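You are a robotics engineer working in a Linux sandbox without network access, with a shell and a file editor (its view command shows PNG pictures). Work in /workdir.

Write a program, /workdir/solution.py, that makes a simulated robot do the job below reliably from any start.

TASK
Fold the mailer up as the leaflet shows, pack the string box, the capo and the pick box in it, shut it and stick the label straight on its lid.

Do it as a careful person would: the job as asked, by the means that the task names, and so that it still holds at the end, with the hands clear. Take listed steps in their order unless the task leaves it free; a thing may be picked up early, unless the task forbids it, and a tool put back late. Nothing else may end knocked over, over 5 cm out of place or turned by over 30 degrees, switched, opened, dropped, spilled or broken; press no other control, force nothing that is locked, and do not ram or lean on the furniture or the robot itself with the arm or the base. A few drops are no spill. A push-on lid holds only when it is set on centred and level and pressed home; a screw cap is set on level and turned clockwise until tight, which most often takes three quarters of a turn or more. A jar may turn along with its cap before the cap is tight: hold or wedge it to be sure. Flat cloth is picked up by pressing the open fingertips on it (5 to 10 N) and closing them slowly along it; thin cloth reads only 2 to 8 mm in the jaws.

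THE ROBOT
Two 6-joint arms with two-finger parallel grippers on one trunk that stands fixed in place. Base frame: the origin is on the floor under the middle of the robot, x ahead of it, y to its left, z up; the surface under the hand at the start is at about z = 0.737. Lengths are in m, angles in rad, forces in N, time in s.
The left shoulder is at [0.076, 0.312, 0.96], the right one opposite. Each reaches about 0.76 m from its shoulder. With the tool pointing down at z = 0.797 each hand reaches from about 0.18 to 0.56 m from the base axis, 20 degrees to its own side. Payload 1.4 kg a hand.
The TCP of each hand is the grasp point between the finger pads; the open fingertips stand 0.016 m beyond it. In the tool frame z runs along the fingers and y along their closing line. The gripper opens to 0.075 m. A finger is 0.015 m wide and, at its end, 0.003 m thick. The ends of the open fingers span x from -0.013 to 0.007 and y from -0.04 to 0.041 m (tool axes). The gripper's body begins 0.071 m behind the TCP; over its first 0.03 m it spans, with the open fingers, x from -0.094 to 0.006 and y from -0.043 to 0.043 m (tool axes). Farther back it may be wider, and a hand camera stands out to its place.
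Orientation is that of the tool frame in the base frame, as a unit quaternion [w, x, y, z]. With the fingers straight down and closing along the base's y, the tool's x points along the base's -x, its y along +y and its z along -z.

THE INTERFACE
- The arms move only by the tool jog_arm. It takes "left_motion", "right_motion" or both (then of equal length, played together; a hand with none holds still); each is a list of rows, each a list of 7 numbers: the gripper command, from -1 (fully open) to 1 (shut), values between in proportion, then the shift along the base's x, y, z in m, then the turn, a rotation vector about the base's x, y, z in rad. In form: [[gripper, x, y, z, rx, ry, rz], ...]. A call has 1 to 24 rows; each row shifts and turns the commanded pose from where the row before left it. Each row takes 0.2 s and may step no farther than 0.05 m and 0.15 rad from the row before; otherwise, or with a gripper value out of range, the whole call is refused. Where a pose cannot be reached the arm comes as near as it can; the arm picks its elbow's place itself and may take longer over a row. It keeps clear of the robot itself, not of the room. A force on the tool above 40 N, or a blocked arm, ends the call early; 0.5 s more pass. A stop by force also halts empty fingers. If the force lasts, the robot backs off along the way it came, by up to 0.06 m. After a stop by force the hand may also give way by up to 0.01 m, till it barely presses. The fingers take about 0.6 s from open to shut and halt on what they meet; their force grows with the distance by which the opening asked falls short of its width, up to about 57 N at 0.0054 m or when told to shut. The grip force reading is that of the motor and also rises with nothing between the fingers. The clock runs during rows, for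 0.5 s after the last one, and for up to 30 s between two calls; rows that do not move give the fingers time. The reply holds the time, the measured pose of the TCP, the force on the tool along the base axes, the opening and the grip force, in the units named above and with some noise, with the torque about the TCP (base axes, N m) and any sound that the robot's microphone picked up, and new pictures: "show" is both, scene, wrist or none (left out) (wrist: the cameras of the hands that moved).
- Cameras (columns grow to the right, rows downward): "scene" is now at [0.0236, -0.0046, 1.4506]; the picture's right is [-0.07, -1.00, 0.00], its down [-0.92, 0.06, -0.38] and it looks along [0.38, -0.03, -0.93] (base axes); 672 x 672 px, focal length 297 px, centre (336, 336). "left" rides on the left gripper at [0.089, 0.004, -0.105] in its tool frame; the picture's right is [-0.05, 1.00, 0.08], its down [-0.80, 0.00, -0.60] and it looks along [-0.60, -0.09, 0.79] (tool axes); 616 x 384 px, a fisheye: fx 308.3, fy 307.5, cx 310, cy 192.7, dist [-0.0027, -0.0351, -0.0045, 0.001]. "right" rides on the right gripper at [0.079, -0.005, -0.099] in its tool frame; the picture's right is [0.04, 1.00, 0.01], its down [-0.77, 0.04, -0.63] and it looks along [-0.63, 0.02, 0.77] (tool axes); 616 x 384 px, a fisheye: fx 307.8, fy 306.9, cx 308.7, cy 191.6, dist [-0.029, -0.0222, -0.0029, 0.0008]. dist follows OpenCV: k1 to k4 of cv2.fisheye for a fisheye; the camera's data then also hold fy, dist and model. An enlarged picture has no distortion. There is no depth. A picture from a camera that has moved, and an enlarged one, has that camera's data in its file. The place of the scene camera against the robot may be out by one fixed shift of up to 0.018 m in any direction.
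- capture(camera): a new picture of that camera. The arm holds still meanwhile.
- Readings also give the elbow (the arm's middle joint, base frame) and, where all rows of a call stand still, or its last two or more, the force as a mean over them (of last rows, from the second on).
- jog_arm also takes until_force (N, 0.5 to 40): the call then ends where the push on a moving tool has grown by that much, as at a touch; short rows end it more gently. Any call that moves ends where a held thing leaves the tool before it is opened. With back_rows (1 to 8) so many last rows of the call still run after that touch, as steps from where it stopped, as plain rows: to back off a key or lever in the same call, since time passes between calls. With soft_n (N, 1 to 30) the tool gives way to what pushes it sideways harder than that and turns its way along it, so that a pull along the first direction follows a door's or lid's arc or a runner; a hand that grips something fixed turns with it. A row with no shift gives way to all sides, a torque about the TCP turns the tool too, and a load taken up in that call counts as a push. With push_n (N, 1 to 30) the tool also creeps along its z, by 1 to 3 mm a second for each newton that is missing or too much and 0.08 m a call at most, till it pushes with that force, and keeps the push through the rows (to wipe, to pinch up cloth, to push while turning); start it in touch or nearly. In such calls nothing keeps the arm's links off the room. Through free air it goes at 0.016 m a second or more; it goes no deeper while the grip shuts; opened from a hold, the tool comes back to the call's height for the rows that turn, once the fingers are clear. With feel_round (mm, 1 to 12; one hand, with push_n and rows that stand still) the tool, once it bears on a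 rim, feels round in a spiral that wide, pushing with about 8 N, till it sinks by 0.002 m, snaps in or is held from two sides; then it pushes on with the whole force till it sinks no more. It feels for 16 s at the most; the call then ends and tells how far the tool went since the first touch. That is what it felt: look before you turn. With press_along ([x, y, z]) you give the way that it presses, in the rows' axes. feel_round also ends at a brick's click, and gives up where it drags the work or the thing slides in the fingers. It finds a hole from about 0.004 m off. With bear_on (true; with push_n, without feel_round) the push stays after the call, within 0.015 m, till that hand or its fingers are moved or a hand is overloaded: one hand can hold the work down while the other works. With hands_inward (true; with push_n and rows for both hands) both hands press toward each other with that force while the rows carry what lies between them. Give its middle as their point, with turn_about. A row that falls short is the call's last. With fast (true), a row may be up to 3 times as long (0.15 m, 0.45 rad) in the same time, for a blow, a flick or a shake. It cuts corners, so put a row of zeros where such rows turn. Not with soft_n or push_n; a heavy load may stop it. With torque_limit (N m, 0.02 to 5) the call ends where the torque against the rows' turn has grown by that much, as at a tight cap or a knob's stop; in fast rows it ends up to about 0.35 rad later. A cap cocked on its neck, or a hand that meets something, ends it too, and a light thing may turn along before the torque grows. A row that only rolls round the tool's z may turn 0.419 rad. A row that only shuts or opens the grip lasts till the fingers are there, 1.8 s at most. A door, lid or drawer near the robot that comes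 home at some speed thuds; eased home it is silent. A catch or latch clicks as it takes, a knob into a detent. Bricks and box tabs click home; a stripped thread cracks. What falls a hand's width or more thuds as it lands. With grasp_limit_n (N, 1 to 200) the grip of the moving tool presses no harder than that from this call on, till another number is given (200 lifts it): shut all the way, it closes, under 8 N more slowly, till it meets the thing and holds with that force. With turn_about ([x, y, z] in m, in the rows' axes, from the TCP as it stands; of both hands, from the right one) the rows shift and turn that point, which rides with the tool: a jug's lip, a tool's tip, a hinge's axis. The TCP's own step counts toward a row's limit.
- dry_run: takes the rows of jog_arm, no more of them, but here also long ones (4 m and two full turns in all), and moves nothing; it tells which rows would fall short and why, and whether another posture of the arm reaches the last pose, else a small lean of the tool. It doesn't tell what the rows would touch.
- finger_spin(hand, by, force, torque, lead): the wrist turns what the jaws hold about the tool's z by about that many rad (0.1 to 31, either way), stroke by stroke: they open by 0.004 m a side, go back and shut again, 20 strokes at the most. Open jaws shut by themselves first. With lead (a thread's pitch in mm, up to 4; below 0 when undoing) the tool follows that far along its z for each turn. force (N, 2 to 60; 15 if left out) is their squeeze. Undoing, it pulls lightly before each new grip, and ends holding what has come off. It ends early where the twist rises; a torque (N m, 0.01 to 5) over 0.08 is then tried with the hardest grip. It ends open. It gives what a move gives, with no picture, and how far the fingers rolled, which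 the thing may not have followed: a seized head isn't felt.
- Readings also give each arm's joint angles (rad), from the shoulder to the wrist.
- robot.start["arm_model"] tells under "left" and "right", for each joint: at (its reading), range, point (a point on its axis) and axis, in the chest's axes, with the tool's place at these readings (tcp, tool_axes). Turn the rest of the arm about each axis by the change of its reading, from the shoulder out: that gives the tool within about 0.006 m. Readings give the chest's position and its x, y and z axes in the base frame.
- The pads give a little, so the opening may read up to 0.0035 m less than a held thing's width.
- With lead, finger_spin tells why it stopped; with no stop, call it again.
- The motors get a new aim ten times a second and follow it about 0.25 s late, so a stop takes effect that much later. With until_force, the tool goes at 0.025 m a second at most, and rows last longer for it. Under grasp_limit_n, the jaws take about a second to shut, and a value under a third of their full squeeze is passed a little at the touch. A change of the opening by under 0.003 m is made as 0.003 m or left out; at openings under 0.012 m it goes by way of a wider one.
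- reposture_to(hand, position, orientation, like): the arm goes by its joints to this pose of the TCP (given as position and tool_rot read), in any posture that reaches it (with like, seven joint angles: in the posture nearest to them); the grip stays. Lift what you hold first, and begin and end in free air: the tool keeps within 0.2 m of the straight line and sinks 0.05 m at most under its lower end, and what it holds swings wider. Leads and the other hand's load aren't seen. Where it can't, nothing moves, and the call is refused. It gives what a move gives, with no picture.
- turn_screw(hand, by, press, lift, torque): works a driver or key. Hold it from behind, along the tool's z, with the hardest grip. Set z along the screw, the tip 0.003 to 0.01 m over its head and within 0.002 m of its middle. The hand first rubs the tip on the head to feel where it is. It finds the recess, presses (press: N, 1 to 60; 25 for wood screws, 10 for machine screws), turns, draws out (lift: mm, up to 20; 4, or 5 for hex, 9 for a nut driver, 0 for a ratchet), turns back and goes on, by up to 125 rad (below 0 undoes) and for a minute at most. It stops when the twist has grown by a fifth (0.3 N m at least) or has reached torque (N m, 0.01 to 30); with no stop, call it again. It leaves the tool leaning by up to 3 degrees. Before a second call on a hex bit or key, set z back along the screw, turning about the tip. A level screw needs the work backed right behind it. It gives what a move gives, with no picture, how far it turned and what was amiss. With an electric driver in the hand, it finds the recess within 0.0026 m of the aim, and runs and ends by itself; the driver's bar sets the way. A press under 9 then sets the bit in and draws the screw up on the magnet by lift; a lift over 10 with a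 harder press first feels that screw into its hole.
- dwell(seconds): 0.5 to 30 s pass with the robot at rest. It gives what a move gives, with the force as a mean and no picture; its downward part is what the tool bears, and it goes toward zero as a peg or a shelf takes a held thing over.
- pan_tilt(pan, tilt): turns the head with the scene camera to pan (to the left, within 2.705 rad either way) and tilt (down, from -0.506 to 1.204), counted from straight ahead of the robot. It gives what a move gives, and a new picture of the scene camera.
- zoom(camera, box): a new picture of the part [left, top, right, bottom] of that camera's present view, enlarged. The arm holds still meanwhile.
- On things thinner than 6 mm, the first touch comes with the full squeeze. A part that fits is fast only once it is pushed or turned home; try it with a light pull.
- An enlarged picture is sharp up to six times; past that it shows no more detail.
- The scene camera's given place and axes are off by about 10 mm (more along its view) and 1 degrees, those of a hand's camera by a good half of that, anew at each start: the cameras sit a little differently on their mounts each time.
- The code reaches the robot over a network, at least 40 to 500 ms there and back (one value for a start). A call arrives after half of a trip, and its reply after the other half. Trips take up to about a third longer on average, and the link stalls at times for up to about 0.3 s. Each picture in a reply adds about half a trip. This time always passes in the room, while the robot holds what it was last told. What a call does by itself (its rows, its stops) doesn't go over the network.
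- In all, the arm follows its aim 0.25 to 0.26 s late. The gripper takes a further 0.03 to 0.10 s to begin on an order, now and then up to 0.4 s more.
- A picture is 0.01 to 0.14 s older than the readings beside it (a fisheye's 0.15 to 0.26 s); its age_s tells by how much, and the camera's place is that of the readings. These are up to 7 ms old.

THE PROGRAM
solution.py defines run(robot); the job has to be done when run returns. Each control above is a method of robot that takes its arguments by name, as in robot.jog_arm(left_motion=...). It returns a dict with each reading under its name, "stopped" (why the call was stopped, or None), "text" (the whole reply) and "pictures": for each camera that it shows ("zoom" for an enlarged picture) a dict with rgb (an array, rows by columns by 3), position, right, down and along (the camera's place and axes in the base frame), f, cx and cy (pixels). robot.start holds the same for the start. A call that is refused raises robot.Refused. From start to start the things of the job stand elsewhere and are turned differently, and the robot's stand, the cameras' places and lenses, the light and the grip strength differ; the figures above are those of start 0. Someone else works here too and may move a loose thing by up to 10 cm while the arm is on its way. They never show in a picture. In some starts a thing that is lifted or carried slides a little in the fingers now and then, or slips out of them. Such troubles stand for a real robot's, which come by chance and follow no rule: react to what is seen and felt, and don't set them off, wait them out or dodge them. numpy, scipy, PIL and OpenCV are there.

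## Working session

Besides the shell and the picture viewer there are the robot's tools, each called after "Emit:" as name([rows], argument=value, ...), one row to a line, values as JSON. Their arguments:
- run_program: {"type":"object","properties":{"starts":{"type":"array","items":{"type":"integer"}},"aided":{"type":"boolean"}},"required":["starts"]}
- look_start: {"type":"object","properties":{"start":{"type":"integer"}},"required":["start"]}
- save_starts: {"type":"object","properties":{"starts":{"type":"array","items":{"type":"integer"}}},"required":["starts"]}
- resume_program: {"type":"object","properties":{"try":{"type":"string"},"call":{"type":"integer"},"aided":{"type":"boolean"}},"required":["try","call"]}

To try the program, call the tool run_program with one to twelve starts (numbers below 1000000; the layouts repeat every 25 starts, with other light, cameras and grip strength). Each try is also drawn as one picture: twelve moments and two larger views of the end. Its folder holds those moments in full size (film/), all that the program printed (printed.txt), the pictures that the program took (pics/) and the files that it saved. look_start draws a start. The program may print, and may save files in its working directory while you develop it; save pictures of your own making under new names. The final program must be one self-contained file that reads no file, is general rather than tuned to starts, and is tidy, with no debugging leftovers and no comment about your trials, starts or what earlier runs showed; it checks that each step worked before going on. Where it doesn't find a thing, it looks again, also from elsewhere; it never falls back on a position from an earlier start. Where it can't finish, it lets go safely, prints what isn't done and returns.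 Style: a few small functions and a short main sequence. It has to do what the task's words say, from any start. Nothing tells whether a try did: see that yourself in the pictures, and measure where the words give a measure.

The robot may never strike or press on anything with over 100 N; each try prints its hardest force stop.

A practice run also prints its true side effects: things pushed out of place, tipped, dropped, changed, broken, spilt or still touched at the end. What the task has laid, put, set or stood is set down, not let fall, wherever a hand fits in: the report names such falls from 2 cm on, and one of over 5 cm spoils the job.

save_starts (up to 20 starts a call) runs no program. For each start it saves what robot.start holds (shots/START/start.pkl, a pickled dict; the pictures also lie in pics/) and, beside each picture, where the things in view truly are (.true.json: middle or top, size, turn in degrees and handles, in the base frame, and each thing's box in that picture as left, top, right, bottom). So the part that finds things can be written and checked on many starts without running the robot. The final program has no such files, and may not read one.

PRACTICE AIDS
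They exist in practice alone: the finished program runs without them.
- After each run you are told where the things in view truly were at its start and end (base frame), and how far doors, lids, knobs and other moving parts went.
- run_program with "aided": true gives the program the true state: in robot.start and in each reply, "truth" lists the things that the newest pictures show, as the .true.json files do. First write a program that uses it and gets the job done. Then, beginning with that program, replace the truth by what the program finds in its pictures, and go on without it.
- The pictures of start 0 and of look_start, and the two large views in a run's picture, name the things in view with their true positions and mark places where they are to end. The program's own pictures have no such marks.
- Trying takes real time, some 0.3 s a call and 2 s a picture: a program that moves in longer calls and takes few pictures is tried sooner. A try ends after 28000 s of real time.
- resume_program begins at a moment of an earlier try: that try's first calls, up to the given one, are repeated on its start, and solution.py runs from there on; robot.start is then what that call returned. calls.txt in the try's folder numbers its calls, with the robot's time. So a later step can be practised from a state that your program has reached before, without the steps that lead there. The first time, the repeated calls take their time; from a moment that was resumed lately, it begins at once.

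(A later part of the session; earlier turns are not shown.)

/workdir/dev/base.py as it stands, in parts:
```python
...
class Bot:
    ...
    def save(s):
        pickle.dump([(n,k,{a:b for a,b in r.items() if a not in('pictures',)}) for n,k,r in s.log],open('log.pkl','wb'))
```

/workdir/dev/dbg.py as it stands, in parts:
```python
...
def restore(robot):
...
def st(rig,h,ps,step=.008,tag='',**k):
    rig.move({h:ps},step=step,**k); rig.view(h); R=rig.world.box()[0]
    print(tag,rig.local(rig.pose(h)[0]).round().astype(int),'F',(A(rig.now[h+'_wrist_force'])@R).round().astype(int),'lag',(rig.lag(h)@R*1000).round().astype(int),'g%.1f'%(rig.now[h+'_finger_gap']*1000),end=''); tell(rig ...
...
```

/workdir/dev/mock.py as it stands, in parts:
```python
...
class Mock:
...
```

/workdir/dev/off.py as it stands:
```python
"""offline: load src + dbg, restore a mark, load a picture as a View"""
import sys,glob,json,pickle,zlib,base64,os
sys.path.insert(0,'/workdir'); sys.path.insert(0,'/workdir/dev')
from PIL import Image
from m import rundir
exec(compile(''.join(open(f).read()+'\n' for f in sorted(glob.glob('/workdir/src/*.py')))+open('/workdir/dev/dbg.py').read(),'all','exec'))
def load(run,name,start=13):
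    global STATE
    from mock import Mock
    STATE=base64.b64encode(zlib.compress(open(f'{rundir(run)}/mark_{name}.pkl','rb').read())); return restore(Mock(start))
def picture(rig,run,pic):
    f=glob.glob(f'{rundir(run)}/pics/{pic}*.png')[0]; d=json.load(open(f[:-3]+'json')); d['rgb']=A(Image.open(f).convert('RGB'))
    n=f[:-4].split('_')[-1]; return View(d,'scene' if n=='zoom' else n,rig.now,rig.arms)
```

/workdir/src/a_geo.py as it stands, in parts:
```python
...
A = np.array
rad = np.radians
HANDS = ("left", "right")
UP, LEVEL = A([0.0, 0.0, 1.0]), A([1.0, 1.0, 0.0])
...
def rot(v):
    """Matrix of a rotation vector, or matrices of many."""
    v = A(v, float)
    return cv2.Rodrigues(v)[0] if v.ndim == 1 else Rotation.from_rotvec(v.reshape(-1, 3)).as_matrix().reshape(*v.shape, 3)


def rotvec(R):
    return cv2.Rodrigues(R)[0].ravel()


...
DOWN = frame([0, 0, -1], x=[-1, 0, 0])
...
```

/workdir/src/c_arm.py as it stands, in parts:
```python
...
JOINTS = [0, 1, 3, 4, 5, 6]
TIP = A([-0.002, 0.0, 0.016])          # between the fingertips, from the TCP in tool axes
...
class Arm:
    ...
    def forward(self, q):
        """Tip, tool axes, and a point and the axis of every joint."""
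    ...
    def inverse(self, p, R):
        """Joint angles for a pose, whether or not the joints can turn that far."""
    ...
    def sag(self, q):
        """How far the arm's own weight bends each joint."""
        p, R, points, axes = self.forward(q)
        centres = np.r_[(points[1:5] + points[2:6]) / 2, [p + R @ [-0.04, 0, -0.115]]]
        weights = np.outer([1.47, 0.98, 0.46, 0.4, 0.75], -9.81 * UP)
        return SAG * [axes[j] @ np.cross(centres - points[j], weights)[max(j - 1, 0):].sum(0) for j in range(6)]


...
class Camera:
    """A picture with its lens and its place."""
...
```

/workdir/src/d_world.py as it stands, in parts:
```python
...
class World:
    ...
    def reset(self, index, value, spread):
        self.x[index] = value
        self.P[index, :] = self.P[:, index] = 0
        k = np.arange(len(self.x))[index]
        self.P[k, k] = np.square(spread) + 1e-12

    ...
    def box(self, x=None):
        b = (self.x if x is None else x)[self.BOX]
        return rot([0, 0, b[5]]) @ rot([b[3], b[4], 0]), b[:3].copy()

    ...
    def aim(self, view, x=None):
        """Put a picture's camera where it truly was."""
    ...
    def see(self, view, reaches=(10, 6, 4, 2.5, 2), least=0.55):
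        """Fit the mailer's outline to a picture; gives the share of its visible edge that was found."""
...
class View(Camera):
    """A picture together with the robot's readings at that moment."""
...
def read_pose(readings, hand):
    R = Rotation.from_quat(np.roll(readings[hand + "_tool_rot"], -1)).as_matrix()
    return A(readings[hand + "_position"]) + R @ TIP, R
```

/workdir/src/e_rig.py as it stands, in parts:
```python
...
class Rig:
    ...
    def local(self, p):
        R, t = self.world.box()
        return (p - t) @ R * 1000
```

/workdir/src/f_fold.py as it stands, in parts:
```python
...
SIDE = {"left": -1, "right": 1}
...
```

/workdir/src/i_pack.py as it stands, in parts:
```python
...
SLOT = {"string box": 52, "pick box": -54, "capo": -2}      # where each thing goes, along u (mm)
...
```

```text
  plan cost 0.4 room 16 0.0s l d0.0 [ 141 -265   73] tilt 0@-180 cam@-66
  plan cost 3.4 room 40 0.0s l d3.4 [  18 -328   70] tilt 15@30 cam@30
  plan cost 1.1 room 14 0.0s l d0.0 [  71 -302   73] tilt 0@-180 cam@-63

start 17: the program ran to its end; ended at 92 s after 50 calls; force stops 0; side effects: none; picture: runs/096_start17/film.png
truly, at the start (base frame, m): mailer middle [0.357, -0.066, 0.733], turned -92.0 degrees; string box middle [0.365, 0.272, 0.746], turned -84.0 degrees; mailer inside top [0.361, -0.066, 0.735], turned -92.0 degrees; capo middle [0.453, 0.286, 0.748], turned -81.0 degrees; pick box middle [0.543, 0.309, 0.746], turned -127.0 degrees; label middle [0.452, -0.309, 0.807], turned -91.0 degrees; mailer right outer wall middle [0.354, -0.192, 0.733], turned to 0.0 degrees (shut 90.0, open 0.0); mailer right front ear middle [0.266, -0.185, 0.733], turned to -0.0 degrees (shut 90.0, open 0.0); mailer front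 wall middle [0.269, -0.063, 0.733], turned to 0.0 degrees (shut 90.0, open 0.0); mailer left inner wall middle [0.363, 0.121, 0.733], turned to 0.0 degrees (shut 90.0, open 0.0); mailer right wall top middle [0.353, -0.223, 0.733], turned to 0.0 degrees (shut 90.0, open 0.0); mailer left wall top middle [0.362, 0.091, 0.733], turned to 0.0 degrees (shut 90.0, open 0.0); mailer right inner wall middle [0.352, -0.253, 0.733], turned to 0.0 degrees (shut 90.0, open 0.0); mailer right back ear middle [0.441, -0.19, 0.733], turned to 0.0 degrees (shut 90.0, open 0.0); mailer back wall middle [0.446, -0.068, 0.733], turned to -0.0 degrees (shut 90.0, open 0.0); spares tray middle [0.453, 0.286, 0.737], turned -81.0 degrees
truly, at the end (base frame, m): mailer middle [0.357, -0.066, 0.733], turned -92.0 degrees; string box middle [0.365, 0.272, 0.746], turned -84.0 degrees; mailer inside top [0.361, -0.066, 0.735], turned -92.0 degrees; capo middle [0.453, 0.286, 0.748], turned -81.0 degrees; pick box middle [0.543, 0.309, 0.746], turned -127.0 degrees; label middle [0.452, -0.309, 0.807], turned -91.0 degrees; spares tray middle [0.453, 0.286, 0.737], turned -81.0 degrees; mailer left inner wall middle [0.363, 0.121, 0.733], turned to 0.0 degrees (shut 90.0, open 0.0); mailer left wall top middle [0.362, 0.091, 0.733], turned to 0.0 degrees (shut 90.0, open 0.0); mailer left back ear middle [0.448, 0.054, 0.733], turned to 0.0 degrees (shut 90.0, open 0.0); mailer left outer wall middle [0.361, 0.06, 0.733], turned to 0.0 degrees (shut 90.0, open 0.0); mailer right inner wall middle [0.352, -0.253, 0.733], turned to 0.0 degrees (shut 90.0, open 0.0); mailer left lid wing middle [0.538, 0.036, 0.733], turned to 0.0 degrees (shut 90.0, open 0.0); label feeder middle [0.49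, -0.31, 0.769], turned -91.0 degrees; mailer right wall top middle [0.353, -0.223, 0.733], turned to 0.0 degrees (shut 90.0, open 0.0); mailer left front ear middle [0.273, 0.059, 0.733], turned to -0.0 degrees (shut 90.0, open 0.0)
truly, parts that move: mailer right outer wall turns from 90 (shut) to 0 (open) degrees: 0 at the start, 0 to 0 on the way, 0 at the end; mailer right front ear turns from 90 (shut) to 0 (open) degrees: -0 at the start, -0 to -0 on the way, -0 at the end; mailer front wall turns from 90 (shut) to 0 (open) degrees: 0 at the start, 0 to 0 on the way, 0 at the end; mailer left inner wall turns from 90 (shut) to 0 (open) degrees: 0 at the start, 0 to 0 on the way, 0 at the end; mailer right wall top turns from 90 (shut) to 0 (open) degrees: 0 at the start, 0 to 0 on the way, 0 at the end; mailer left wall top turns from 90 (shut) to 0 (open) degrees: 0 at the start, 0 to 0 on the way, 0 at the end; mailer right inner wall turns from 90 (shut) to 0 (open) degrees: 0 at the start, 0 to 0 on the way, 0 at the end; mailer right back ear turns from 90 (shut) to 0 (open) degrees: 0 at the start, 0 to 0 on the way, 0 at the end
l 0.95 l 0.95 l 0.89 l 0.95 l 0.98 l 0.91 l 0.94 l 0.93 r 0.96 r 0.96 r 0.94 r 0.98 r 0.93 r 0.98 r 0.94 r 0.89 0.94 [0.9 1.1 1. ] [1.  1.  0.8] err [ -4.4 -12.7   4.1] t 76.5
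mark cal 44 t 76.5
  plan cost 0.0 room 27 0.0s l d0.0 [-351  -12   68] tilt 0@-180 cam@-170
  plan cost 0.0 room 43 0.0s l d0.0 [-400  163   68] tilt 0@-180 cam@-33
  plan cost 0.0 room 20 0.0s l d0.0 [-371   75   68] tilt 0@-180 cam@-167

start 11: the program ran to its end; ended at 99 s after 54 calls; force stops 0; side effects: none; picture: runs/096_start11/film.png
truly, at the start (base frame, m): mailer middle [0.376, -0.082, 0.739], turned -84.0 degrees; string box middle [0.448, 0.267, 0.752], turned -105.0 degrees; mailer inside top [0.38, -0.082, 0.74], turned -84.0 degrees; capo middle [0.529, 0.25, 0.753], turned -102.0 degrees; pick box middle [0.616, 0.244, 0.752], turned 71.0 degrees; label middle [0.391, -0.411, 0.812], turned -102.0 degrees; mailer right outer wall middle [0.389, -0.207, 0.739], turned to 0.0 degrees (shut 90.0, open 0.0); mailer right front ear middle [0.301, -0.212, 0.739], turned to -0.0 degrees (shut 90.0, open 0.0); mailer right wall top middle [0.392, -0.238, 0.739], turned to 0.0 degrees (shut 90.0, open 0.0); mailer front wall middle [0.288, -0.091, 0.739], turned to 0.0 degrees (shut 90.0, open 0.0); mailer right inner wall middle [0.395, -0.268, 0.739], turned to 0.0 degrees (shut 90.0, open 0.0); mailer right back ear middle [0.476, -0.195, 0.739], turned to 0.0 degrees (shut 90.0, open 0.0); black player clock key middle [0.286, 0.661, 0.779], slid to -0.0 (shut 0.0, open 0.003); mailer back wall middle [0.465, -0.073, 0.739], turned to -0.0 degrees (shut 90.0, open 0.0); clock reset key middle [0.259, 0.704, 0.776], slid to -0.0 (shut 0.0, open 0.003); mailer right lid wing middle [0.564, -0.171, 0.739], turned to 0.0 degrees (shut 90.0, open 0.0)
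truly, at the end (base frame, m): mailer middle [0.376, -0.082, 0.739], turned -84.0 degrees; string box middle [0.448, 0.267, 0.752], turned -105.0 degrees; mailer inside top [0.38, -0.082, 0.74], turned -84.0 degrees; capo middle [0.529, 0.25, 0.753], turned -102.0 degrees; pick box middle [0.616, 0.244, 0.752], turned 71.0 degrees; label middle [0.391, -0.411, 0.812], turned -102.0 degrees; spares tray middle [0.529, 0.25, 0.742], turned -102.0 degrees; mailer left lid wing middle [0.542, 0.043, 0.739], turned to 0.0 degrees (shut 90.0, open 0.0); mailer left back ear middle [0.451, 0.048, 0.739], turned to 0.0 degrees (shut 90.0, open 0.0); mailer left inner wall middle [0.357, 0.104, 0.739], turned to 0.0 degrees (shut 90.0, open 0.0); mailer left wall top middle [0.36, 0.074, 0.739], turned to 0.0 degrees (shut 90.0, open 0.0); label feeder middle [0.428, -0.419, 0.775], turned -102.0 degrees; mailer left outer wall middle [0.363, 0.043, 0.739], turned to 0.0 degrees (shut 90.0, open 0.0); mailer right inner wall middle [0.395, -0.268, 0.739], turned to 0.0 degrees (shut 90.0, open 0.0); mailer right front ear middle [0.301, -0.212, 0.739], turned to -0.0 degrees (shut 90.0, open 0.0); mailer right wall top middle [0.392, -0.238, 0.739], turned to 0.0 degrees (shut 90.0, open 0.0)
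truly, parts that move: mailer right outer wall turns from 90 (shut) to 0 (open) degrees: 0 at the start, 0 to 0 on the way, 0 at the end; mailer right front ear turns from 90 (shut) to 0 (open) degrees: -0 at the start, -0 to -0 on the way, -0 at the end; mailer right wall top turns from 90 (shut) to 0 (open) degrees: 0 at the start, 0 to 0 on the way, 0 at the end; mailer front wall turns from 90 (shut) to 0 (open) degrees: 0 at the start, 0 to 0 on the way, 0 at the end; mailer right inner wall turns from 90 (shut) to 0 (open) degrees: 0 at the start, 0 to 0 on the way, 0 at the end; mailer right back ear turns from 90 (shut) to 0 (open) degrees: 0 at the start, 0 to 0 on the way, 0 at the end; black player clock key slides from 0 (shut) to 3 (open) mm: -0 at the start, -0 to -0 on the way, -0 at the end; mailer back wall turns from 90 (shut) to 0 (open) degrees: -0 at the start, -0 to -0 on the way, -0 at the end
l 0.94 l 0.96 l 0.91 l 0.96 l 0.93 l 0.95 l 0.96 l 0.95 r 0.97 r 0.97 r 0.94 r 0.99 r 0.97 r 0.95 r 0.96 r 0.96 0.94 [0.9 1.1 1.2] [1.  1.1 0.9] err [ 5.6 -8.6 -0.3] t 86.9
mark cal 47 t 86.9
  plan cost 0.0 room 20 0.0s l d0.0 [-352   93   71] tilt 0@-180 cam@161
  plan cost 2.0 room 19 0.0s l d2.0 [-319  252   71] tilt 7@-113 cam@157
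  plan cost 0.0 room 20 0.0s l d0.0 [-329  173   71] tilt 0@-180 cam@164

start 16: the program ran to its end; ended at 94 s after 51 calls; force stops 0; side effects: none; picture: runs/096_start16/film.png
truly, at the start (base frame, m): mailer middle [0.458, -0.009, 0.751], turned -65.0 degrees; string box middle [0.412, 0.392, 0.766], turned -88.0 degrees; mailer inside top [0.461, -0.007, 0.753], turned -65.0 degrees; capo middle [0.495, 0.399, 0.766], turned -85.0 degrees; pick box middle [0.56, 0.431, 0.765], turned -104.0 degrees; label middle [0.554, -0.277, 0.825], turned -81.0 degrees; mailer left inner wall middle [0.38, 0.162, 0.751], turned to 0.0 degrees (shut 90.0, open 0.0); mailer left wall top middle [0.393, 0.134, 0.751], turned to 0.0 degrees (shut 90.0, open 0.0); mailer left outer wall middle [0.405, 0.106, 0.751], turned to 0.0 degrees (shut 90.0, open 0.0); empty can middle [0.221, -0.644, 0.967], turned -173.0 degrees; mailer left front ear middle [0.327, 0.066, 0.751], turned to -0.0 degrees (shut 90.0, open 0.0); mailer left back ear middle [0.487, 0.139, 0.751], turned to 0.0 degrees (shut 90.0, open 0.0); spares tray middle [0.495, 0.399, 0.755], turned -85.0 degrees; mailer left lid wing middle [0.575, 0.163, 0.751], turned to 0.0 degrees (shut 90.0, open 0.0); mailer front wall middle [0.377, -0.046, 0.751], turned to 0.0 degrees (shut 90.0, open 0.0); mailer right front ear middle [0.429, -0.156, 0.751], turned to -0.0 degrees (shut 90.0, open 0.0)
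truly, at the end (base frame, m): mailer middle [0.458, -0.009, 0.751], turned -65.0 degrees; string box middle [0.412, 0.392, 0.766], turned -88.0 degrees; mailer inside top [0.461, -0.007, 0.753], turned -65.0 degrees; capo middle [0.495, 0.399, 0.766], turned -85.0 degrees; pick box middle [0.56, 0.431, 0.765], turned -104.0 degrees; label middle [0.554, -0.277, 0.825], turned -81.0 degrees; spares tray middle [0.495, 0.399, 0.755], turned -85.0 degrees; mailer left lid wing middle [0.575, 0.163, 0.751], turned to 0.0 degrees (shut 90.0, open 0.0); mailer left back ear middle [0.487, 0.139, 0.751], turned to 0.0 degrees (shut 90.0, open 0.0); mailer left inner wall middle [0.38, 0.162, 0.751], turned to 0.0 degrees (shut 90.0, open 0.0); empty can middle [0.221, -0.644, 0.967], turned -173.0 degrees; mailer left wall top middle [0.393, 0.134, 0.751], turned to 0.0 degrees (shut 90.0, open 0.0); mailer left outer wall middle [0.405, 0.106, 0.751], turned to 0.0 degrees (shut 90.0, open 0.0); empty can middle [0.136, -0.654, 0.967], turned -173.0 degrees; mailer right front ear middle [0.429, -0.156, 0.751], turned to -0.0 degrees (shut 90.0, open 0.0); mailer lid middle [0.618, 0.065, 0.751], turned to 0.0 degrees (shut 90.0, open 0.0)
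truly, parts that move: mailer left inner wall turns from 90 (shut) to 0 (open) degrees: 0 at the start, 0 to 0 on the way, 0 at the end; mailer left wall top turns from 90 (shut) to 0 (open) degrees: 0 at the start, 0 to 0 on the way, 0 at the end; mailer left outer wall turns from 90 (shut) to 0 (open) degrees: 0 at the start, 0 to 0 on the way, 0 at the end; mailer left front ear turns from 90 (shut) to 0 (open) degrees: -0 at the start, -0 to -0 on the way, -0 at the end; mailer left back ear turns from 90 (shut) to 0 (open) degrees: 0 at the start, 0 to 0 on the way, 0 at the end; mailer left lid wing turns from 90 (shut) to 0 (open) degrees: 0 at the start, 0 to 0 on the way, 0 at the end; mailer front wall turns from 90 (shut) to 0 (open) degrees: 0 at the start, 0 to 0 on the way, 0 at the end; mailer right front ear turns from 90 (shut) to 0 (open) degrees: -0 at the start, -0 to -0 on the way, -0 at the end
l 0.99 l 0.96 l 0.94 l 0.97 l 0.94 l 0.94 l 0.96 l 0.95 r 0.98 r 0.99 r 0.95 r 0.98 r 0.96 r 0.98 r 0.89 r 0.95 0.96 [1.1 1.3 1.4] [1.1 1.3 1.1] err [-4.8 -2.2  3.4] t 80.3
mark cal 45 t 80.3
  plan cost 0.0 room 21 0.0s l d0.0 [-385  127   69] tilt 0@-180 cam@158
  plan cost 3.4 room 24 0.0s l d3.4 [-370  266   67] tilt 15@-128 cam@-128
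  plan cost 6.1 room 6 0.0s l d0.4 [-343  200   67] tilt 15@-19 cam@161

start 24: the program ran to its end; ended at 96 s after 51 calls; force stops 0; side effects: none; picture: runs/096_start24/film.png
truly, at the start (base frame, m): mailer middle [0.423, 0.059, 0.742], turned -178.0 degrees; string box middle [0.37, 0.367, 0.757], turned -98.0 degrees; mailer inside top [0.423, 0.055, 0.744], turned -178.0 degrees; capo middle [0.458, 0.36, 0.758], turned -95.0 degrees; pick box middle [0.548, 0.366, 0.756], turned 167.0 degrees; label middle [0.429, -0.332, 0.816], turned -93.0 degrees; mailer right back ear middle [0.305, -0.034, 0.742], turned to 0.0 degrees (shut 90.0, open 0.0); mailer right wall top middle [0.266, 0.052, 0.742], turned to 0.0 degrees (shut 90.0, open 0.0); mailer right inner wall middle [0.236, 0.051, 0.742], turned to 0.0 degrees (shut 90.0, open 0.0); mailer right lid wing middle [0.323, -0.124, 0.742], turned to 0.0 degrees (shut 90.0, open 0.0); mailer right outer wall middle [0.297, 0.054, 0.742], turned to 0.0 degrees (shut 90.0, open 0.0); mailer back wall middle [0.427, -0.03, 0.742], turned to -0.0 degrees (shut 90.0, open 0.0); mailer lid middle [0.43, -0.118, 0.742], turned to 0.0 degrees (shut 90.0, open 0.0); mailer right front ear middle [0.297, 0.141, 0.742], turned to -0.0 degrees (shut 90.0, open 0.0); mailer front wall middle [0.419, 0.147, 0.742], turned to 0.0 degrees (shut 90.0, open 0.0); mailer tuck flap middle [0.434, -0.201, 0.742], turned to -0.0 degrees (shut 90.0, open 0.0)
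truly, at the end (base frame, m): mailer middle [0.423, 0.059, 0.742], turned -178.0 degrees; string box middle [0.37, 0.367, 0.757], turned -98.0 degrees; mailer inside top [0.423, 0.055, 0.744], turned -178.0 degrees; capo middle [0.458, 0.36, 0.758], turned -95.0 degrees; pick box middle [0.548, 0.366, 0.756], turned 167.0 degrees; label middle [0.429, -0.332, 0.816], turned -93.0 degrees; spares tray middle [0.458, 0.36, 0.747], turned -95.0 degrees; mailer front wall middle [0.419, 0.147, 0.742], turned to 0.0 degrees (shut 90.0, open 0.0); mailer left front ear middle [0.542, 0.152, 0.742], turned to -0.0 degrees (shut 90.0, open 0.0); label feeder middle [0.467, -0.334, 0.778], turned -93.0 degrees; mailer right front ear middle [0.297, 0.141, 0.742], turned to -0.0 degrees (shut 90.0, open 0.0); mailer tuck flap middle [0.434, -0.201, 0.742], turned to -0.0 degrees (shut 90.0, open 0.0); mailer right lid wing middle [0.323, -0.124, 0.742], turned to 0.0 degrees (shut 90.0, open 0.0); mailer lid middle [0.43, -0.118, 0.742], turned to 0.0 degrees (shut 90.0, open 0.0); mailer left outer wall middle [0.549, 0.064, 0.742], turned to 0.0 degrees (shut 90.0, open 0.0); mailer right back ear middle [0.305, -0.034, 0.742], turned to 0.0 degrees (shut 90.0, open 0.0)
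truly, parts that move: mailer right back ear turns from 90 (shut) to 0 (open) degrees: 0 at the start, 0 to 0 on the way, 0 at the end; mailer right wall top turns from 90 (shut) to 0 (open) degrees: 0 at the start, 0 to 0 on the way, 0 at the end; mailer right inner wall turns from 90 (shut) to 0 (open) degrees: 0 at the start, 0 to 0 on the way, 0 at the end; mailer right lid wing turns from 90 (shut) to 0 (open) degrees: 0 at the start, 0 to 0 on the way, 0 at the end; mailer right outer wall turns from 90 (shut) to 0 (open) degrees: 0 at the start, 0 to 0 on the way, 0 at the end; mailer back wall turns from 90 (shut) to 0 (open) degrees: -0 at the start, -0 to -0 on the way, -0 at the end; mailer lid turns from 90 (shut) to 0 (open) degrees: 0 at the start, 0 to 0 on the way, 0 at the end; mailer right front ear turns from 90 (shut) to 0 (open) degrees: -0 at the start, -0 to -0 on the way, -0 at the end
l 1.00 l 0.98 l 0.94 l 0.97 l 0.94 l 0.97 l 0.96 l 0.98 r 0.97 r 0.96 r 0.97 r 0.91 r 0.94 r 0.96 r 0.96 r 0.99 0.97 [1.1 1.3 1. ] [1.  1.2 1.3] err [12.4 -7.8  0.3] t 82.5
mark cal 45 t 82.5
  plan cost 0.0 room 24 0.0s l d0.0 [  59 -317   73] tilt 0@-180 cam@-99
  plan cost 0.4 room 50 0.0s l d0.4 [-104 -316   70] tilt 15@-14 cam@-14
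  plan cost 0.3 room 17 0.0s l d0.0 [ -29 -308   73] tilt 0@-180 cam@-96
```

```bash
cd /workdir && mkdir -p data && for d in runs/096_start*; do n=${d##*start}; cp $d/data.pkl data/$n.pkl; cp $d/mark_cal.pkl data/cal_$n.pkl; done; cat >> dev/off.py <<'E'
def dataset(n):
    global STATE
    from mock import Mock
    STATE=base64.b64encode(zlib.compress(open(f'/workdir/data/cal_{n}.pkl','rb').read())); rig=restore(Mock(n%25)); D,T=pickle.load(open(f'/workdir/data/{n}.pkl','rb'))
    V={k:rig.world.aim(View(list(r['pictures'].values())[0],'left' if 'left' in r['pictures'] else 'scene',r,rig.arms)) for k,r in D.items()}
    return rig,V,T
DATA=[1,4,5,11,16,17,19,21,22,24]
E
cat > /tmp/t5.py <<'E'
exec(open('/workdir/dev/off.py').read())
rows=[]
for n in DATA:
    rig,V,T=dataset(n); w=rig.world; m=T['mailer']; Rt=rot(UP*rad(m['yaw'])); s=f'{n:2d} dyaw %5.1f'%((np.degrees(w.x[47])-m['yaw']+180)%360-180)
    for h in HANDS:
        arm=rig.arms[h]; p=A([.42,-SIDE[h]*.1,.76]); q=arm.inverse(p,DOWN); pt=arm.forward(q+w.x[w.OFFSET[h]]+arm.sag(q))[0]
        ptrue=A(m['centre'])-[0,0,.0014]+Rt@rig.local(pt)/1000
        s+=f' | {np.degrees(w.x[w.OFFSET[h]])} e {(ptrue-p)*1000}'
    print(s)
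    rows.append(np.hstack([cv2.resize(V[k].rgb,(round(V[k].rgb.shape[1]*300/V[k].rgb.shape[0]),300),interpolation=cv2.INTER_AREA) for k in(('before',0),'capo')]+[cv2.resize(V['hand',list(SLOT)[n%3]].rgb[:,110:506],(310,300))]))
Image.fromarray(np.vstack([np.hstack(rows[i:i+2]) for i in range(0,10,2)])).save('/tmp/a.png')
E
python3 /tmp/t5.py
```

```text
 1 dyaw  -0.3 | [ 0.8768 -0.7782 -0.1325 -0.1123  1.6316 -1.2444] e [ 0.595   0.1264 -0.5723] | [-0.2952 -0.752   0.2678  0.0118  0.2035  2.9487] e [ 0.89   -2.323  -1.6135]
 4 dyaw  -0.3 | [ 0.3228 -0.5306 -0.263  -1.3319  0.6882  1.5119] e [ 0.4222 -0.62   -2.8595] | [ 0.1844 -1.0718  0.1679 -1.0668  0.9745 -1.364 ] e [ 0.5757  1.2322 -0.4927]
 5 dyaw  -1.3 | [ 1.6095 -1.0686  0.3002 -4.2906  1.1233  0.3614] e [ 1.6753 -5.7936 -0.8728] | [-1.2802 -0.8993  0.3991 -0.7373  0.4595  0.0147] e [ 0.0745 -0.9929 -0.4635]
11 dyaw  -1.7 | [ 1.7396 -0.8763 -0.3622 -3.4488  1.7135  0.5945] e [-0.3656 -4.0682  0.165 ] | [-2.2953 -0.371  -0.1891 -0.1536 -1.7143 -2.6759] e [-1.053  -2.3111 -1.1311]
16 dyaw  -0.9 | [ 0.993  -0.8313 -0.3496  0.6923  2.1568  2.5679] e [ 0.2285  0.9542 -1.8954] | [-0.3706 -0.716  -0.2242  1.6737  0.8392  0.1058] e [ 1.3425 -6.7152 -1.9507]
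17 dyaw  -1.9 | [ 1.5108 -1.0858  0.175  -2.1719 -1.5815  1.6246] e [-2.1373 -3.8338 -2.9595] | [-2.4204  0.0429 -1.1955  4.7413  0.8475 -3.2539] e [ -1.5282 -13.0806  -1.7391]
19 dyaw   0.5 | [-0.783  -1.009   0.5777 -0.3767 -0.7915 -1.797 ] e [-0.1642  1.784  -0.5901] | [ 1.7006 -0.5489 -0.5362 -1.4701  3.126  -0.4445] e [ 4.4207  1.0784 -1.7017]
21 dyaw   1.4 | [-1.8067 -0.5661 -0.2147  1.0654 -0.4575 -2.9243] e [-0.4722  3.9775 -0.565 ] | [ 1.3114 -0.7227 -0.2637 -3.0308 -0.6588 -2.9541] e [ 0.8351  2.8716 -1.7552]
22 dyaw  -0.5 | [ 0.9971 -0.736   0.0722 -2.9038  0.841  -3.1947] e [ 0.0043 -4.6263 -0.6264] | [ 0.2824 -0.0591 -0.5423 -1.4792  2.8413 -0.2921] e [ 2.8557 -2.4363 -2.9344]
24 dyaw  -0.8 | [ 0.5029 -0.8344 -0.0974 -4.3255 -0.3997  0.7715] e [ 0.8934 -5.2481 -1.4306] | [-1.2524 -0.5829 -0.283  -1.5052  0.0426 -1.3561] e [-0.6208  1.1038 -1.4937]
```

View /tmp/a.png

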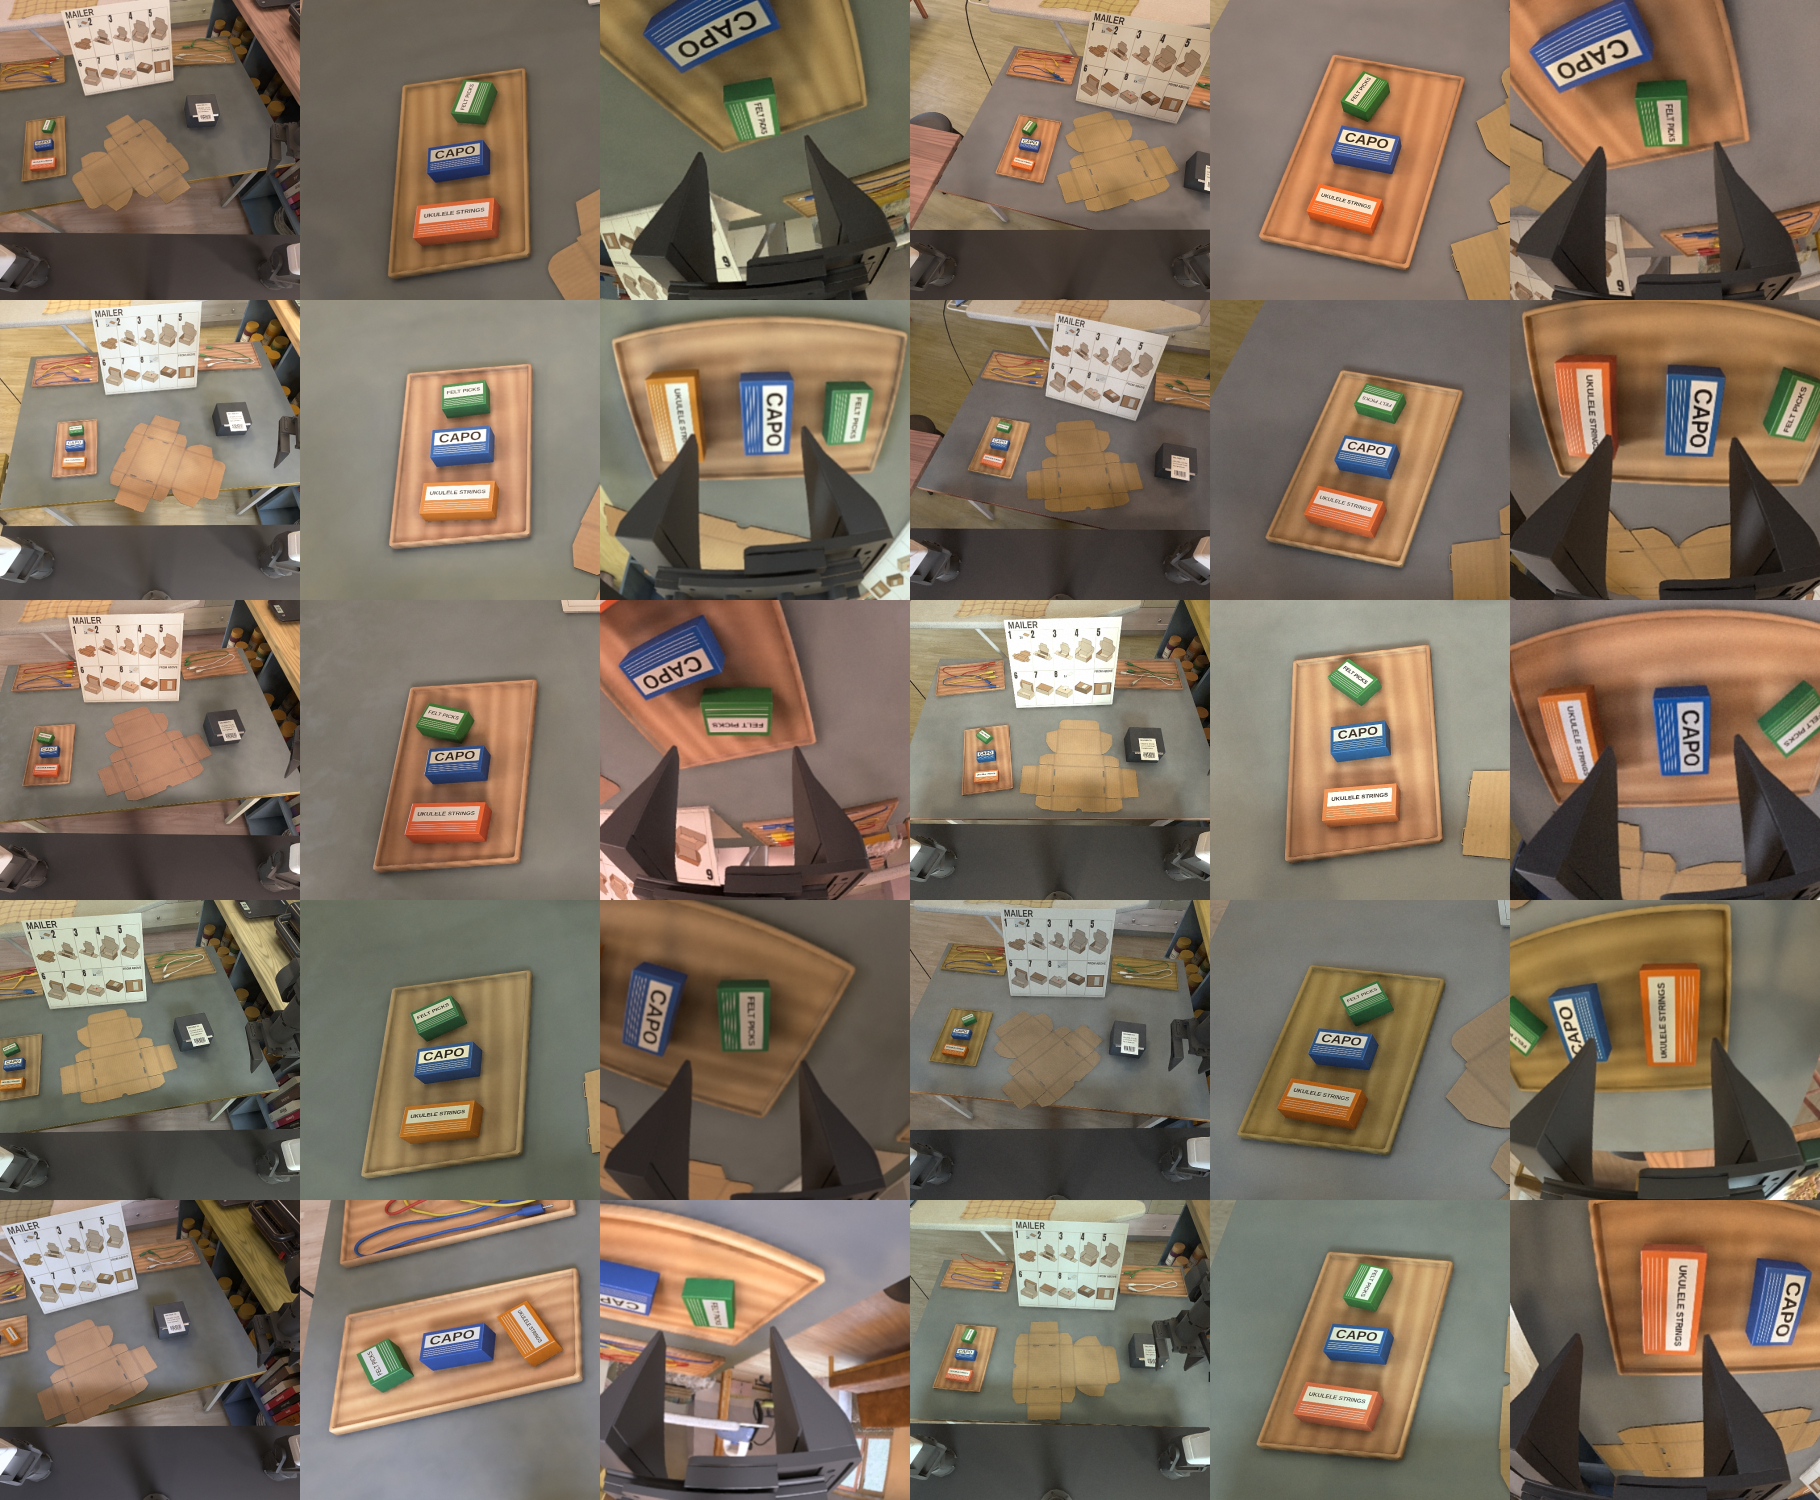

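```bash
cd /workdir && head -8 runs/096_start5/calls.txt | cut -c1-200; ls runs/096_start5/pics | grep png | tr '\n' ' '; cat runs/096_start5/pics/$(ls runs/096_start5/pics | grep left.json | sed -n 2p) | tr -d ' \n' | cut -c1-700; cat > /tmp/t6.py <<'E'
exec(open('/workdir/dev/off.py').read())
for n in DATA[:5]:
    rig,V,T=dataset(n); D,_=pickle.load(open(f'/workdir/data/{n}.pkl','rb'))
    for k in [('before',0),('hand','capo'),('hand','pick box')]:
        r=D[k]; print(n,end=' ')
        for h in HANDS:
            p,R=read_pose(r,h); p0,R0=rig.arms[h].forward(A(r[h+'_joint angles'])[JOINTS])[:2]; print((p-p0)*1000,end=' ')
        print(r['chest position'],r['chest axes'][0])
E
python3 /tmp/t6.py
```

```text
1 1.3 s pan_tilt
2 5.4 s jog_arm
3 5.4 s zoom
4 5.6 s zoom
5 5.7 s zoom
6 5.8 s zoom
7 10.0 s jog_arm
8 10.0 s capture
000_left.png 000_right.png 000_scene.png 001_scene.png 003_zoom.png 004_zoom.png 005_zoom.png 006_zoom.png 009_left.png 011_left.png 014_left.png 018_left.png 020_left.png 023_left.png 025_left.png 027_left.png 030_right.png 032_right.png 036_right.png 038_right.png 042_right.png 044_right.png 047_right.png 051_right.png 054_zoom.png 055_zoom.png 056_zoom.png 059_left.png 061_left.png 064_left.png {"position":[0.2799,0.1073,0.953],"right":[0.5713,0.8206,-0.0084],"down":[0.6482,-0.4449,0.618],"along":[0.5034,-0.3586,-0.7862],"f":296.7,"cx":300.5,"cy":190.7,"fy":295.9,"dist":[-0.0076,-0.022,-0.0015,0.0006],"model":"fisheye","age_s":0.224}
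1 [-0.1723 -0.1221 -0.0876] [-0.0389 -0.0698  0.3148] [0.0002, -0.0, 0.9599] [1.0, 0.0, 0.0]
1 [-0.5735 -0.0099 -0.3149] [ 0.0122 -0.077   0.1279] [0.0002, -0.0, 0.9599] [1.0, 0.0, 0.0]
1 [-0.5777 -0.5113 -0.4756] [ 0.0122 -0.077   0.1279] [0.0002, -0.0, 0.9599] [1.0, 0.0, 0.0]
4 [ 0.2133 -0.2065  0.234 ] [ 0.2371 -0.2867  0.2377] [-0.0001, -0.0, 0.96] [1.0, 0.0, 0.0]
4 [0.1317 0.0041 0.3889] [ 0.022  -0.4496  0.1707] [-0.0001, -0.0, 0.96] [1.0, 0.0, 0.0]
4 [ 0.3217  0.5298 -0.0029] [-0.078  -0.5496  0.1707] [-0.0001, -0.0, 0.96] [1.0, 0.0, 0.0]
5 [-0.3855  0.0795  0.1085] [-0.2027  0.0385  0.1378] [0.0002, -0.0001, 0.96] [1.0, 0.0, 0.0]
5 [-0.0365 -0.0232 -0.0661] [-0.3933  0.4085 -0.0776] [0.0002, -0.0001, 0.96] [1.0, 0.0, 0.0]
5 [-0.2704  0.5969 -0.5241] [-0.3933  0.4085 -0.0776] [0.0002, -0.0001, 0.96] [1.0, 0.0, 0.0]
11 [-0.2835  0.1805 -0.1171] [-0.3265  0.2034 -0.0074] [0.0001, -0.0001, 0.9601] [1.0, 0.0, 0.0]
11 [-0.1828 -0.0974 -0.3714] [0.0069 0.3618 0.194 ] [0.0001, -0.0001, 0.9601] [1.0, 0.0, 0.0]
11 [ 0.2591 -0.0694  0.0175] [0.0069 0.3618 0.194 ] [0.0001, -0.0001, 0.9601] [1.0, 0.0, 0.0]
16 [-0.1503  0.1506 -0.0644] [0.0596 0.1383 0.22  ] [-0.0, -0.0002, 0.96] [1.0, 0.0, 0.0]
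16 [0.0942 0.51   0.1991] [-0.0768  0.382  -0.0102] [-0.0, -0.0002, 0.96] [1.0, 0.0, 0.0]
16 [ 0.3604  0.0854 -0.2915] [-0.0768  0.382  -0.0102] [-0.0, -0.0002, 0.96] [1.0, 0.0, 0.0]
```

```bash
cd /workdir && cat > /tmp/t7.py <<'E'
exec(open('/workdir/dev/off.py').read())
OUT={}
for n in DATA:
    rig,V,T=dataset(n); w=rig.world; st=pickle.load(open(f'/workdir/shots/{n}/start.pkl','rb')); L=[]
    for h in HANDS:
        c=Camera(st['pictures'][h]); p,R=read_pose(st,h); mp,mR=(c.p-p)@R,R.T@c.R
        for f in sorted(glob.glob(f'/workdir/runs/096_start{n}/pics/*_{h}.png'))[1:9]:
            d=json.load(open(f[:-3]+'json')); d['rgb']=A(Image.open(f).convert('RGB')); c=Camera(d); R=c.R@mR.T; p=c.p-R@mp
            q=np.zeros(7); q[JOINTS]=rig.arms[h].inverse(p,R); r={k:v for k,v in rig.now.items() if k not in('pictures','truth','arm_model')}; r[h+'_joint angles']=q; r[h+'_position']=p-R@TIP; r[h+'_tool_rot']=np.roll(Rotation.from_matrix(R).as_quat(),1)
            L.append((d,h,r))
    OUT[n]=L
pickle.dump(OUT,open('/workdir/data/calpics.pkl','wb'))
RES={}
for n in DATA:
    rig,V,T=dataset(n); w=rig.world; x0,P0=w.x.copy(),w.P.copy(); RES[n]=[]
    for d,h,r in OUT[n]:
        v=View(d,h,r,rig.arms); w.x=x0.copy(); w.P=np.eye(len(x0))*1e-12; w.reset(w.MOUNT[h],x0[w.MOUNT[h]],[.03]*3+[.1]*3)
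        s=w.see(v); Rb,tb=w.box(); RES[n].append((h,v.q[h],v.told,v.tool,((v.p-tb)@Rb,Rb.T@v.R),w.P[w.MOUNT[h],w.MOUNT[h]].copy())); print('%.2f'%s,end=' ')
    print()
pickle.dump(RES,open('/workdir/data/calposes.pkl','wb'))
E
python3 /tmp/t7.py
cat > /tmp/t8.py <<'E'
exec(open('/workdir/dev/off.py').read())
from scipy.optimize import least_squares
RES=pickle.load(open('/workdir/data/calposes.pkl','rb'))
for n in DATA:
  rig,V,T=dataset(n); m=T['mailer']; np.set_printoptions(precision=1)
  for model in('none','base','tool'):
    def res(x):
        Rb=rot(UP*rad(m['yaw']+x[0])); tb=A(m['centre'])-[0,0,.0014]+x[1:4]/1000; out=[x[:4]/.4]
        for k,hh in enumerate(HANDS):
            y=x[4+15*k:19+15*k]; arm=rig.arms[hh]; out.append(y/np.r_[[2]*6,[5]*3,[.5]*3,[15]*3])
            for h,q,told,tool,(pc,Rc),C in RES[n]:
                if h!=hh: continue
                p0,R0=arm.forward(q)[:2]; p1,R1=arm.forward(q+rad(y[:6])+arm.sag(q))[:2]
                p1=p1+{'none':0,'base':y[12:],'tool':R1@y[12:]}[model]/1000
                R=R1@R0.T@told[1]; p=p1+R1@R0.T@(told[0]-p0)+R@y[6:9]/1000; R=R@rot(rad(y[9:12]))
                tip=(tool[0]-told[0])@told[1]
                out.append((tb+Rb@(pc+Rc@tip)-p-R@tip)*1000/.7); out.append(np.degrees(rotvec(Rb@Rc@R.T))/.2)
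        return np.concatenate(out)
    s=least_squares(res,np.zeros(34)); x=s.x
    print(n,model,'%.0f'%(2*s.cost),end='  ')
  print(x[4:10],x[16:19],'|',x[19:25],x[31:34])
E
python3 /tmp/t8.py
```

```text
0.91 0.96 0.86 0.96 0.77 0.86 0.87 0.78 0.89 0.91 0.75 0.89 0.89 0.86 0.90 0.89 
0.96 0.94 1.00 0.87 0.93 0.93 0.98 0.97 0.98 0.98 0.98 1.00 0.99 0.98 0.98 0.95 
0.89 0.95 0.86 0.87 0.98 0.90 0.77 0.90 0.97 0.89 0.94 0.89 0.85 0.87 0.85 0.81 
0.95 0.97 0.97 0.96 0.94 0.95 0.96 0.95 0.97 0.98 0.96 0.99 0.98 0.96 0.97 0.92 
0.99 0.97 0.94 0.95 0.93 0.96 0.97 0.93 1.00 0.99 0.95 0.97 0.98 0.98 0.98 0.96 
0.96 0.98 0.98 0.94 0.99 0.95 0.98 0.92 0.97 0.96 0.95 0.98 0.94 0.99 0.93 0.93 
0.95 0.97 0.88 0.97 0.95 0.91 0.99 0.98 0.97 0.95 0.97 0.98 0.99 0.99 0.99 0.90 
0.96 0.96 0.95 0.90 0.97 0.96 0.91 0.93 0.99 0.97 0.97 0.89 0.94 0.96 0.91 0.93 
0.90 0.92 0.93 0.94 0.89 0.96 0.87 0.95 0.85 0.90 0.92 0.94 0.88 0.91 0.88 0.91 
0.98 0.98 0.91 1.00 0.90 0.95 0.94 0.98 0.98 0.97 0.97 0.92 0.95 0.95 0.98 0.98 
1 none 166  1 base 154  1 tool 149  [ 0.6 -0.8 -0.3  0.   1.5 -1.6] [ 2.4  7.  -8.5] | [-0.4 -0.7  0.2 -0.1  0.1  3.1] [-2.7 -0.3 15.9]
4 none 78  4 base 60  4 tool 76  [ 0.3 -1.4  1.  -1.8  0.8  1.7] [-0.5  0.7  4.5] | [ 0.5 -1.2  0.5 -1.3  1.  -1.1] [ 1.   4.9 -2.6]
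5 none 515  5 base 245  5 tool 513  [ 1.1 -3.1  3.1 -5.2  1.   0.7] [-3.7  0.2 -3.4] | [-0.2 -1.2  0.4 -0.5  0.5  1.1] [-1.6 -3.9 -1.4]
11 none 300  11 base 108  11 tool 288  [ 1.5 -2.6  2.3 -4.2  1.9  0.9] [-6.2 -3.6 11.1] | [-1.2 -0.5 -0.2 -0.  -1.7 -2.3] [-8.1 -3.6  5.9]
16 none 176  16 base 116  16 tool 171  [ 0.6 -0.6 -0.3  0.4  2.1  2.1] [7.6 1.  2. ] | [-0.3  0.2 -1.2  1.7  0.9 -0.1] [-2.2  5.6 -5.3]
17 none 477  17 base 145  17 tool 459  [ 0.4 -1.7  2.  -3.3 -1.6  1.3] [-13.8  -3.7  11.2] | [-1.3  1.6 -3.5  5.3  0.9 -3.4] [-1.3 -5.2  7.9]
19 none 150  19 base 120  19 tool 147  [-0.5 -0.8  0.  -0.  -0.8 -1.6] [1.3 1.  5.2] | [ 1.4 -1.1  0.2 -1.7  3.1 -0.2] [-5.3 -0.3  3.9]
21 none 289  21 base 74  21 tool 282  [-0.8 -0.2 -1.1  1.4 -0.4 -2.6] [-3.4  2.6  6.3] | [ 0.7 -1.7  1.7 -3.8 -0.6 -2.6] [-4.1  4.3  8.9]
22 none 357  22 base 166  22 tool 352  [ 1.2 -1.4  1.2 -3.2  0.9 -3.3] [-6.4  1.1  0.5] | [ 1.  -1.1  0.4 -1.3  3.2  0.6] [-1.7  7.  -6.4]
24 none 498  24 base 121  24 tool 496  [ 0.4 -2.4  3.1 -5.8 -0.3  1. ] [1.9 0.9 5.5] | [ 0.1 -1.2  0.5 -1.7  0.2 -0.5] [-1.1  1.1  3.1]
```

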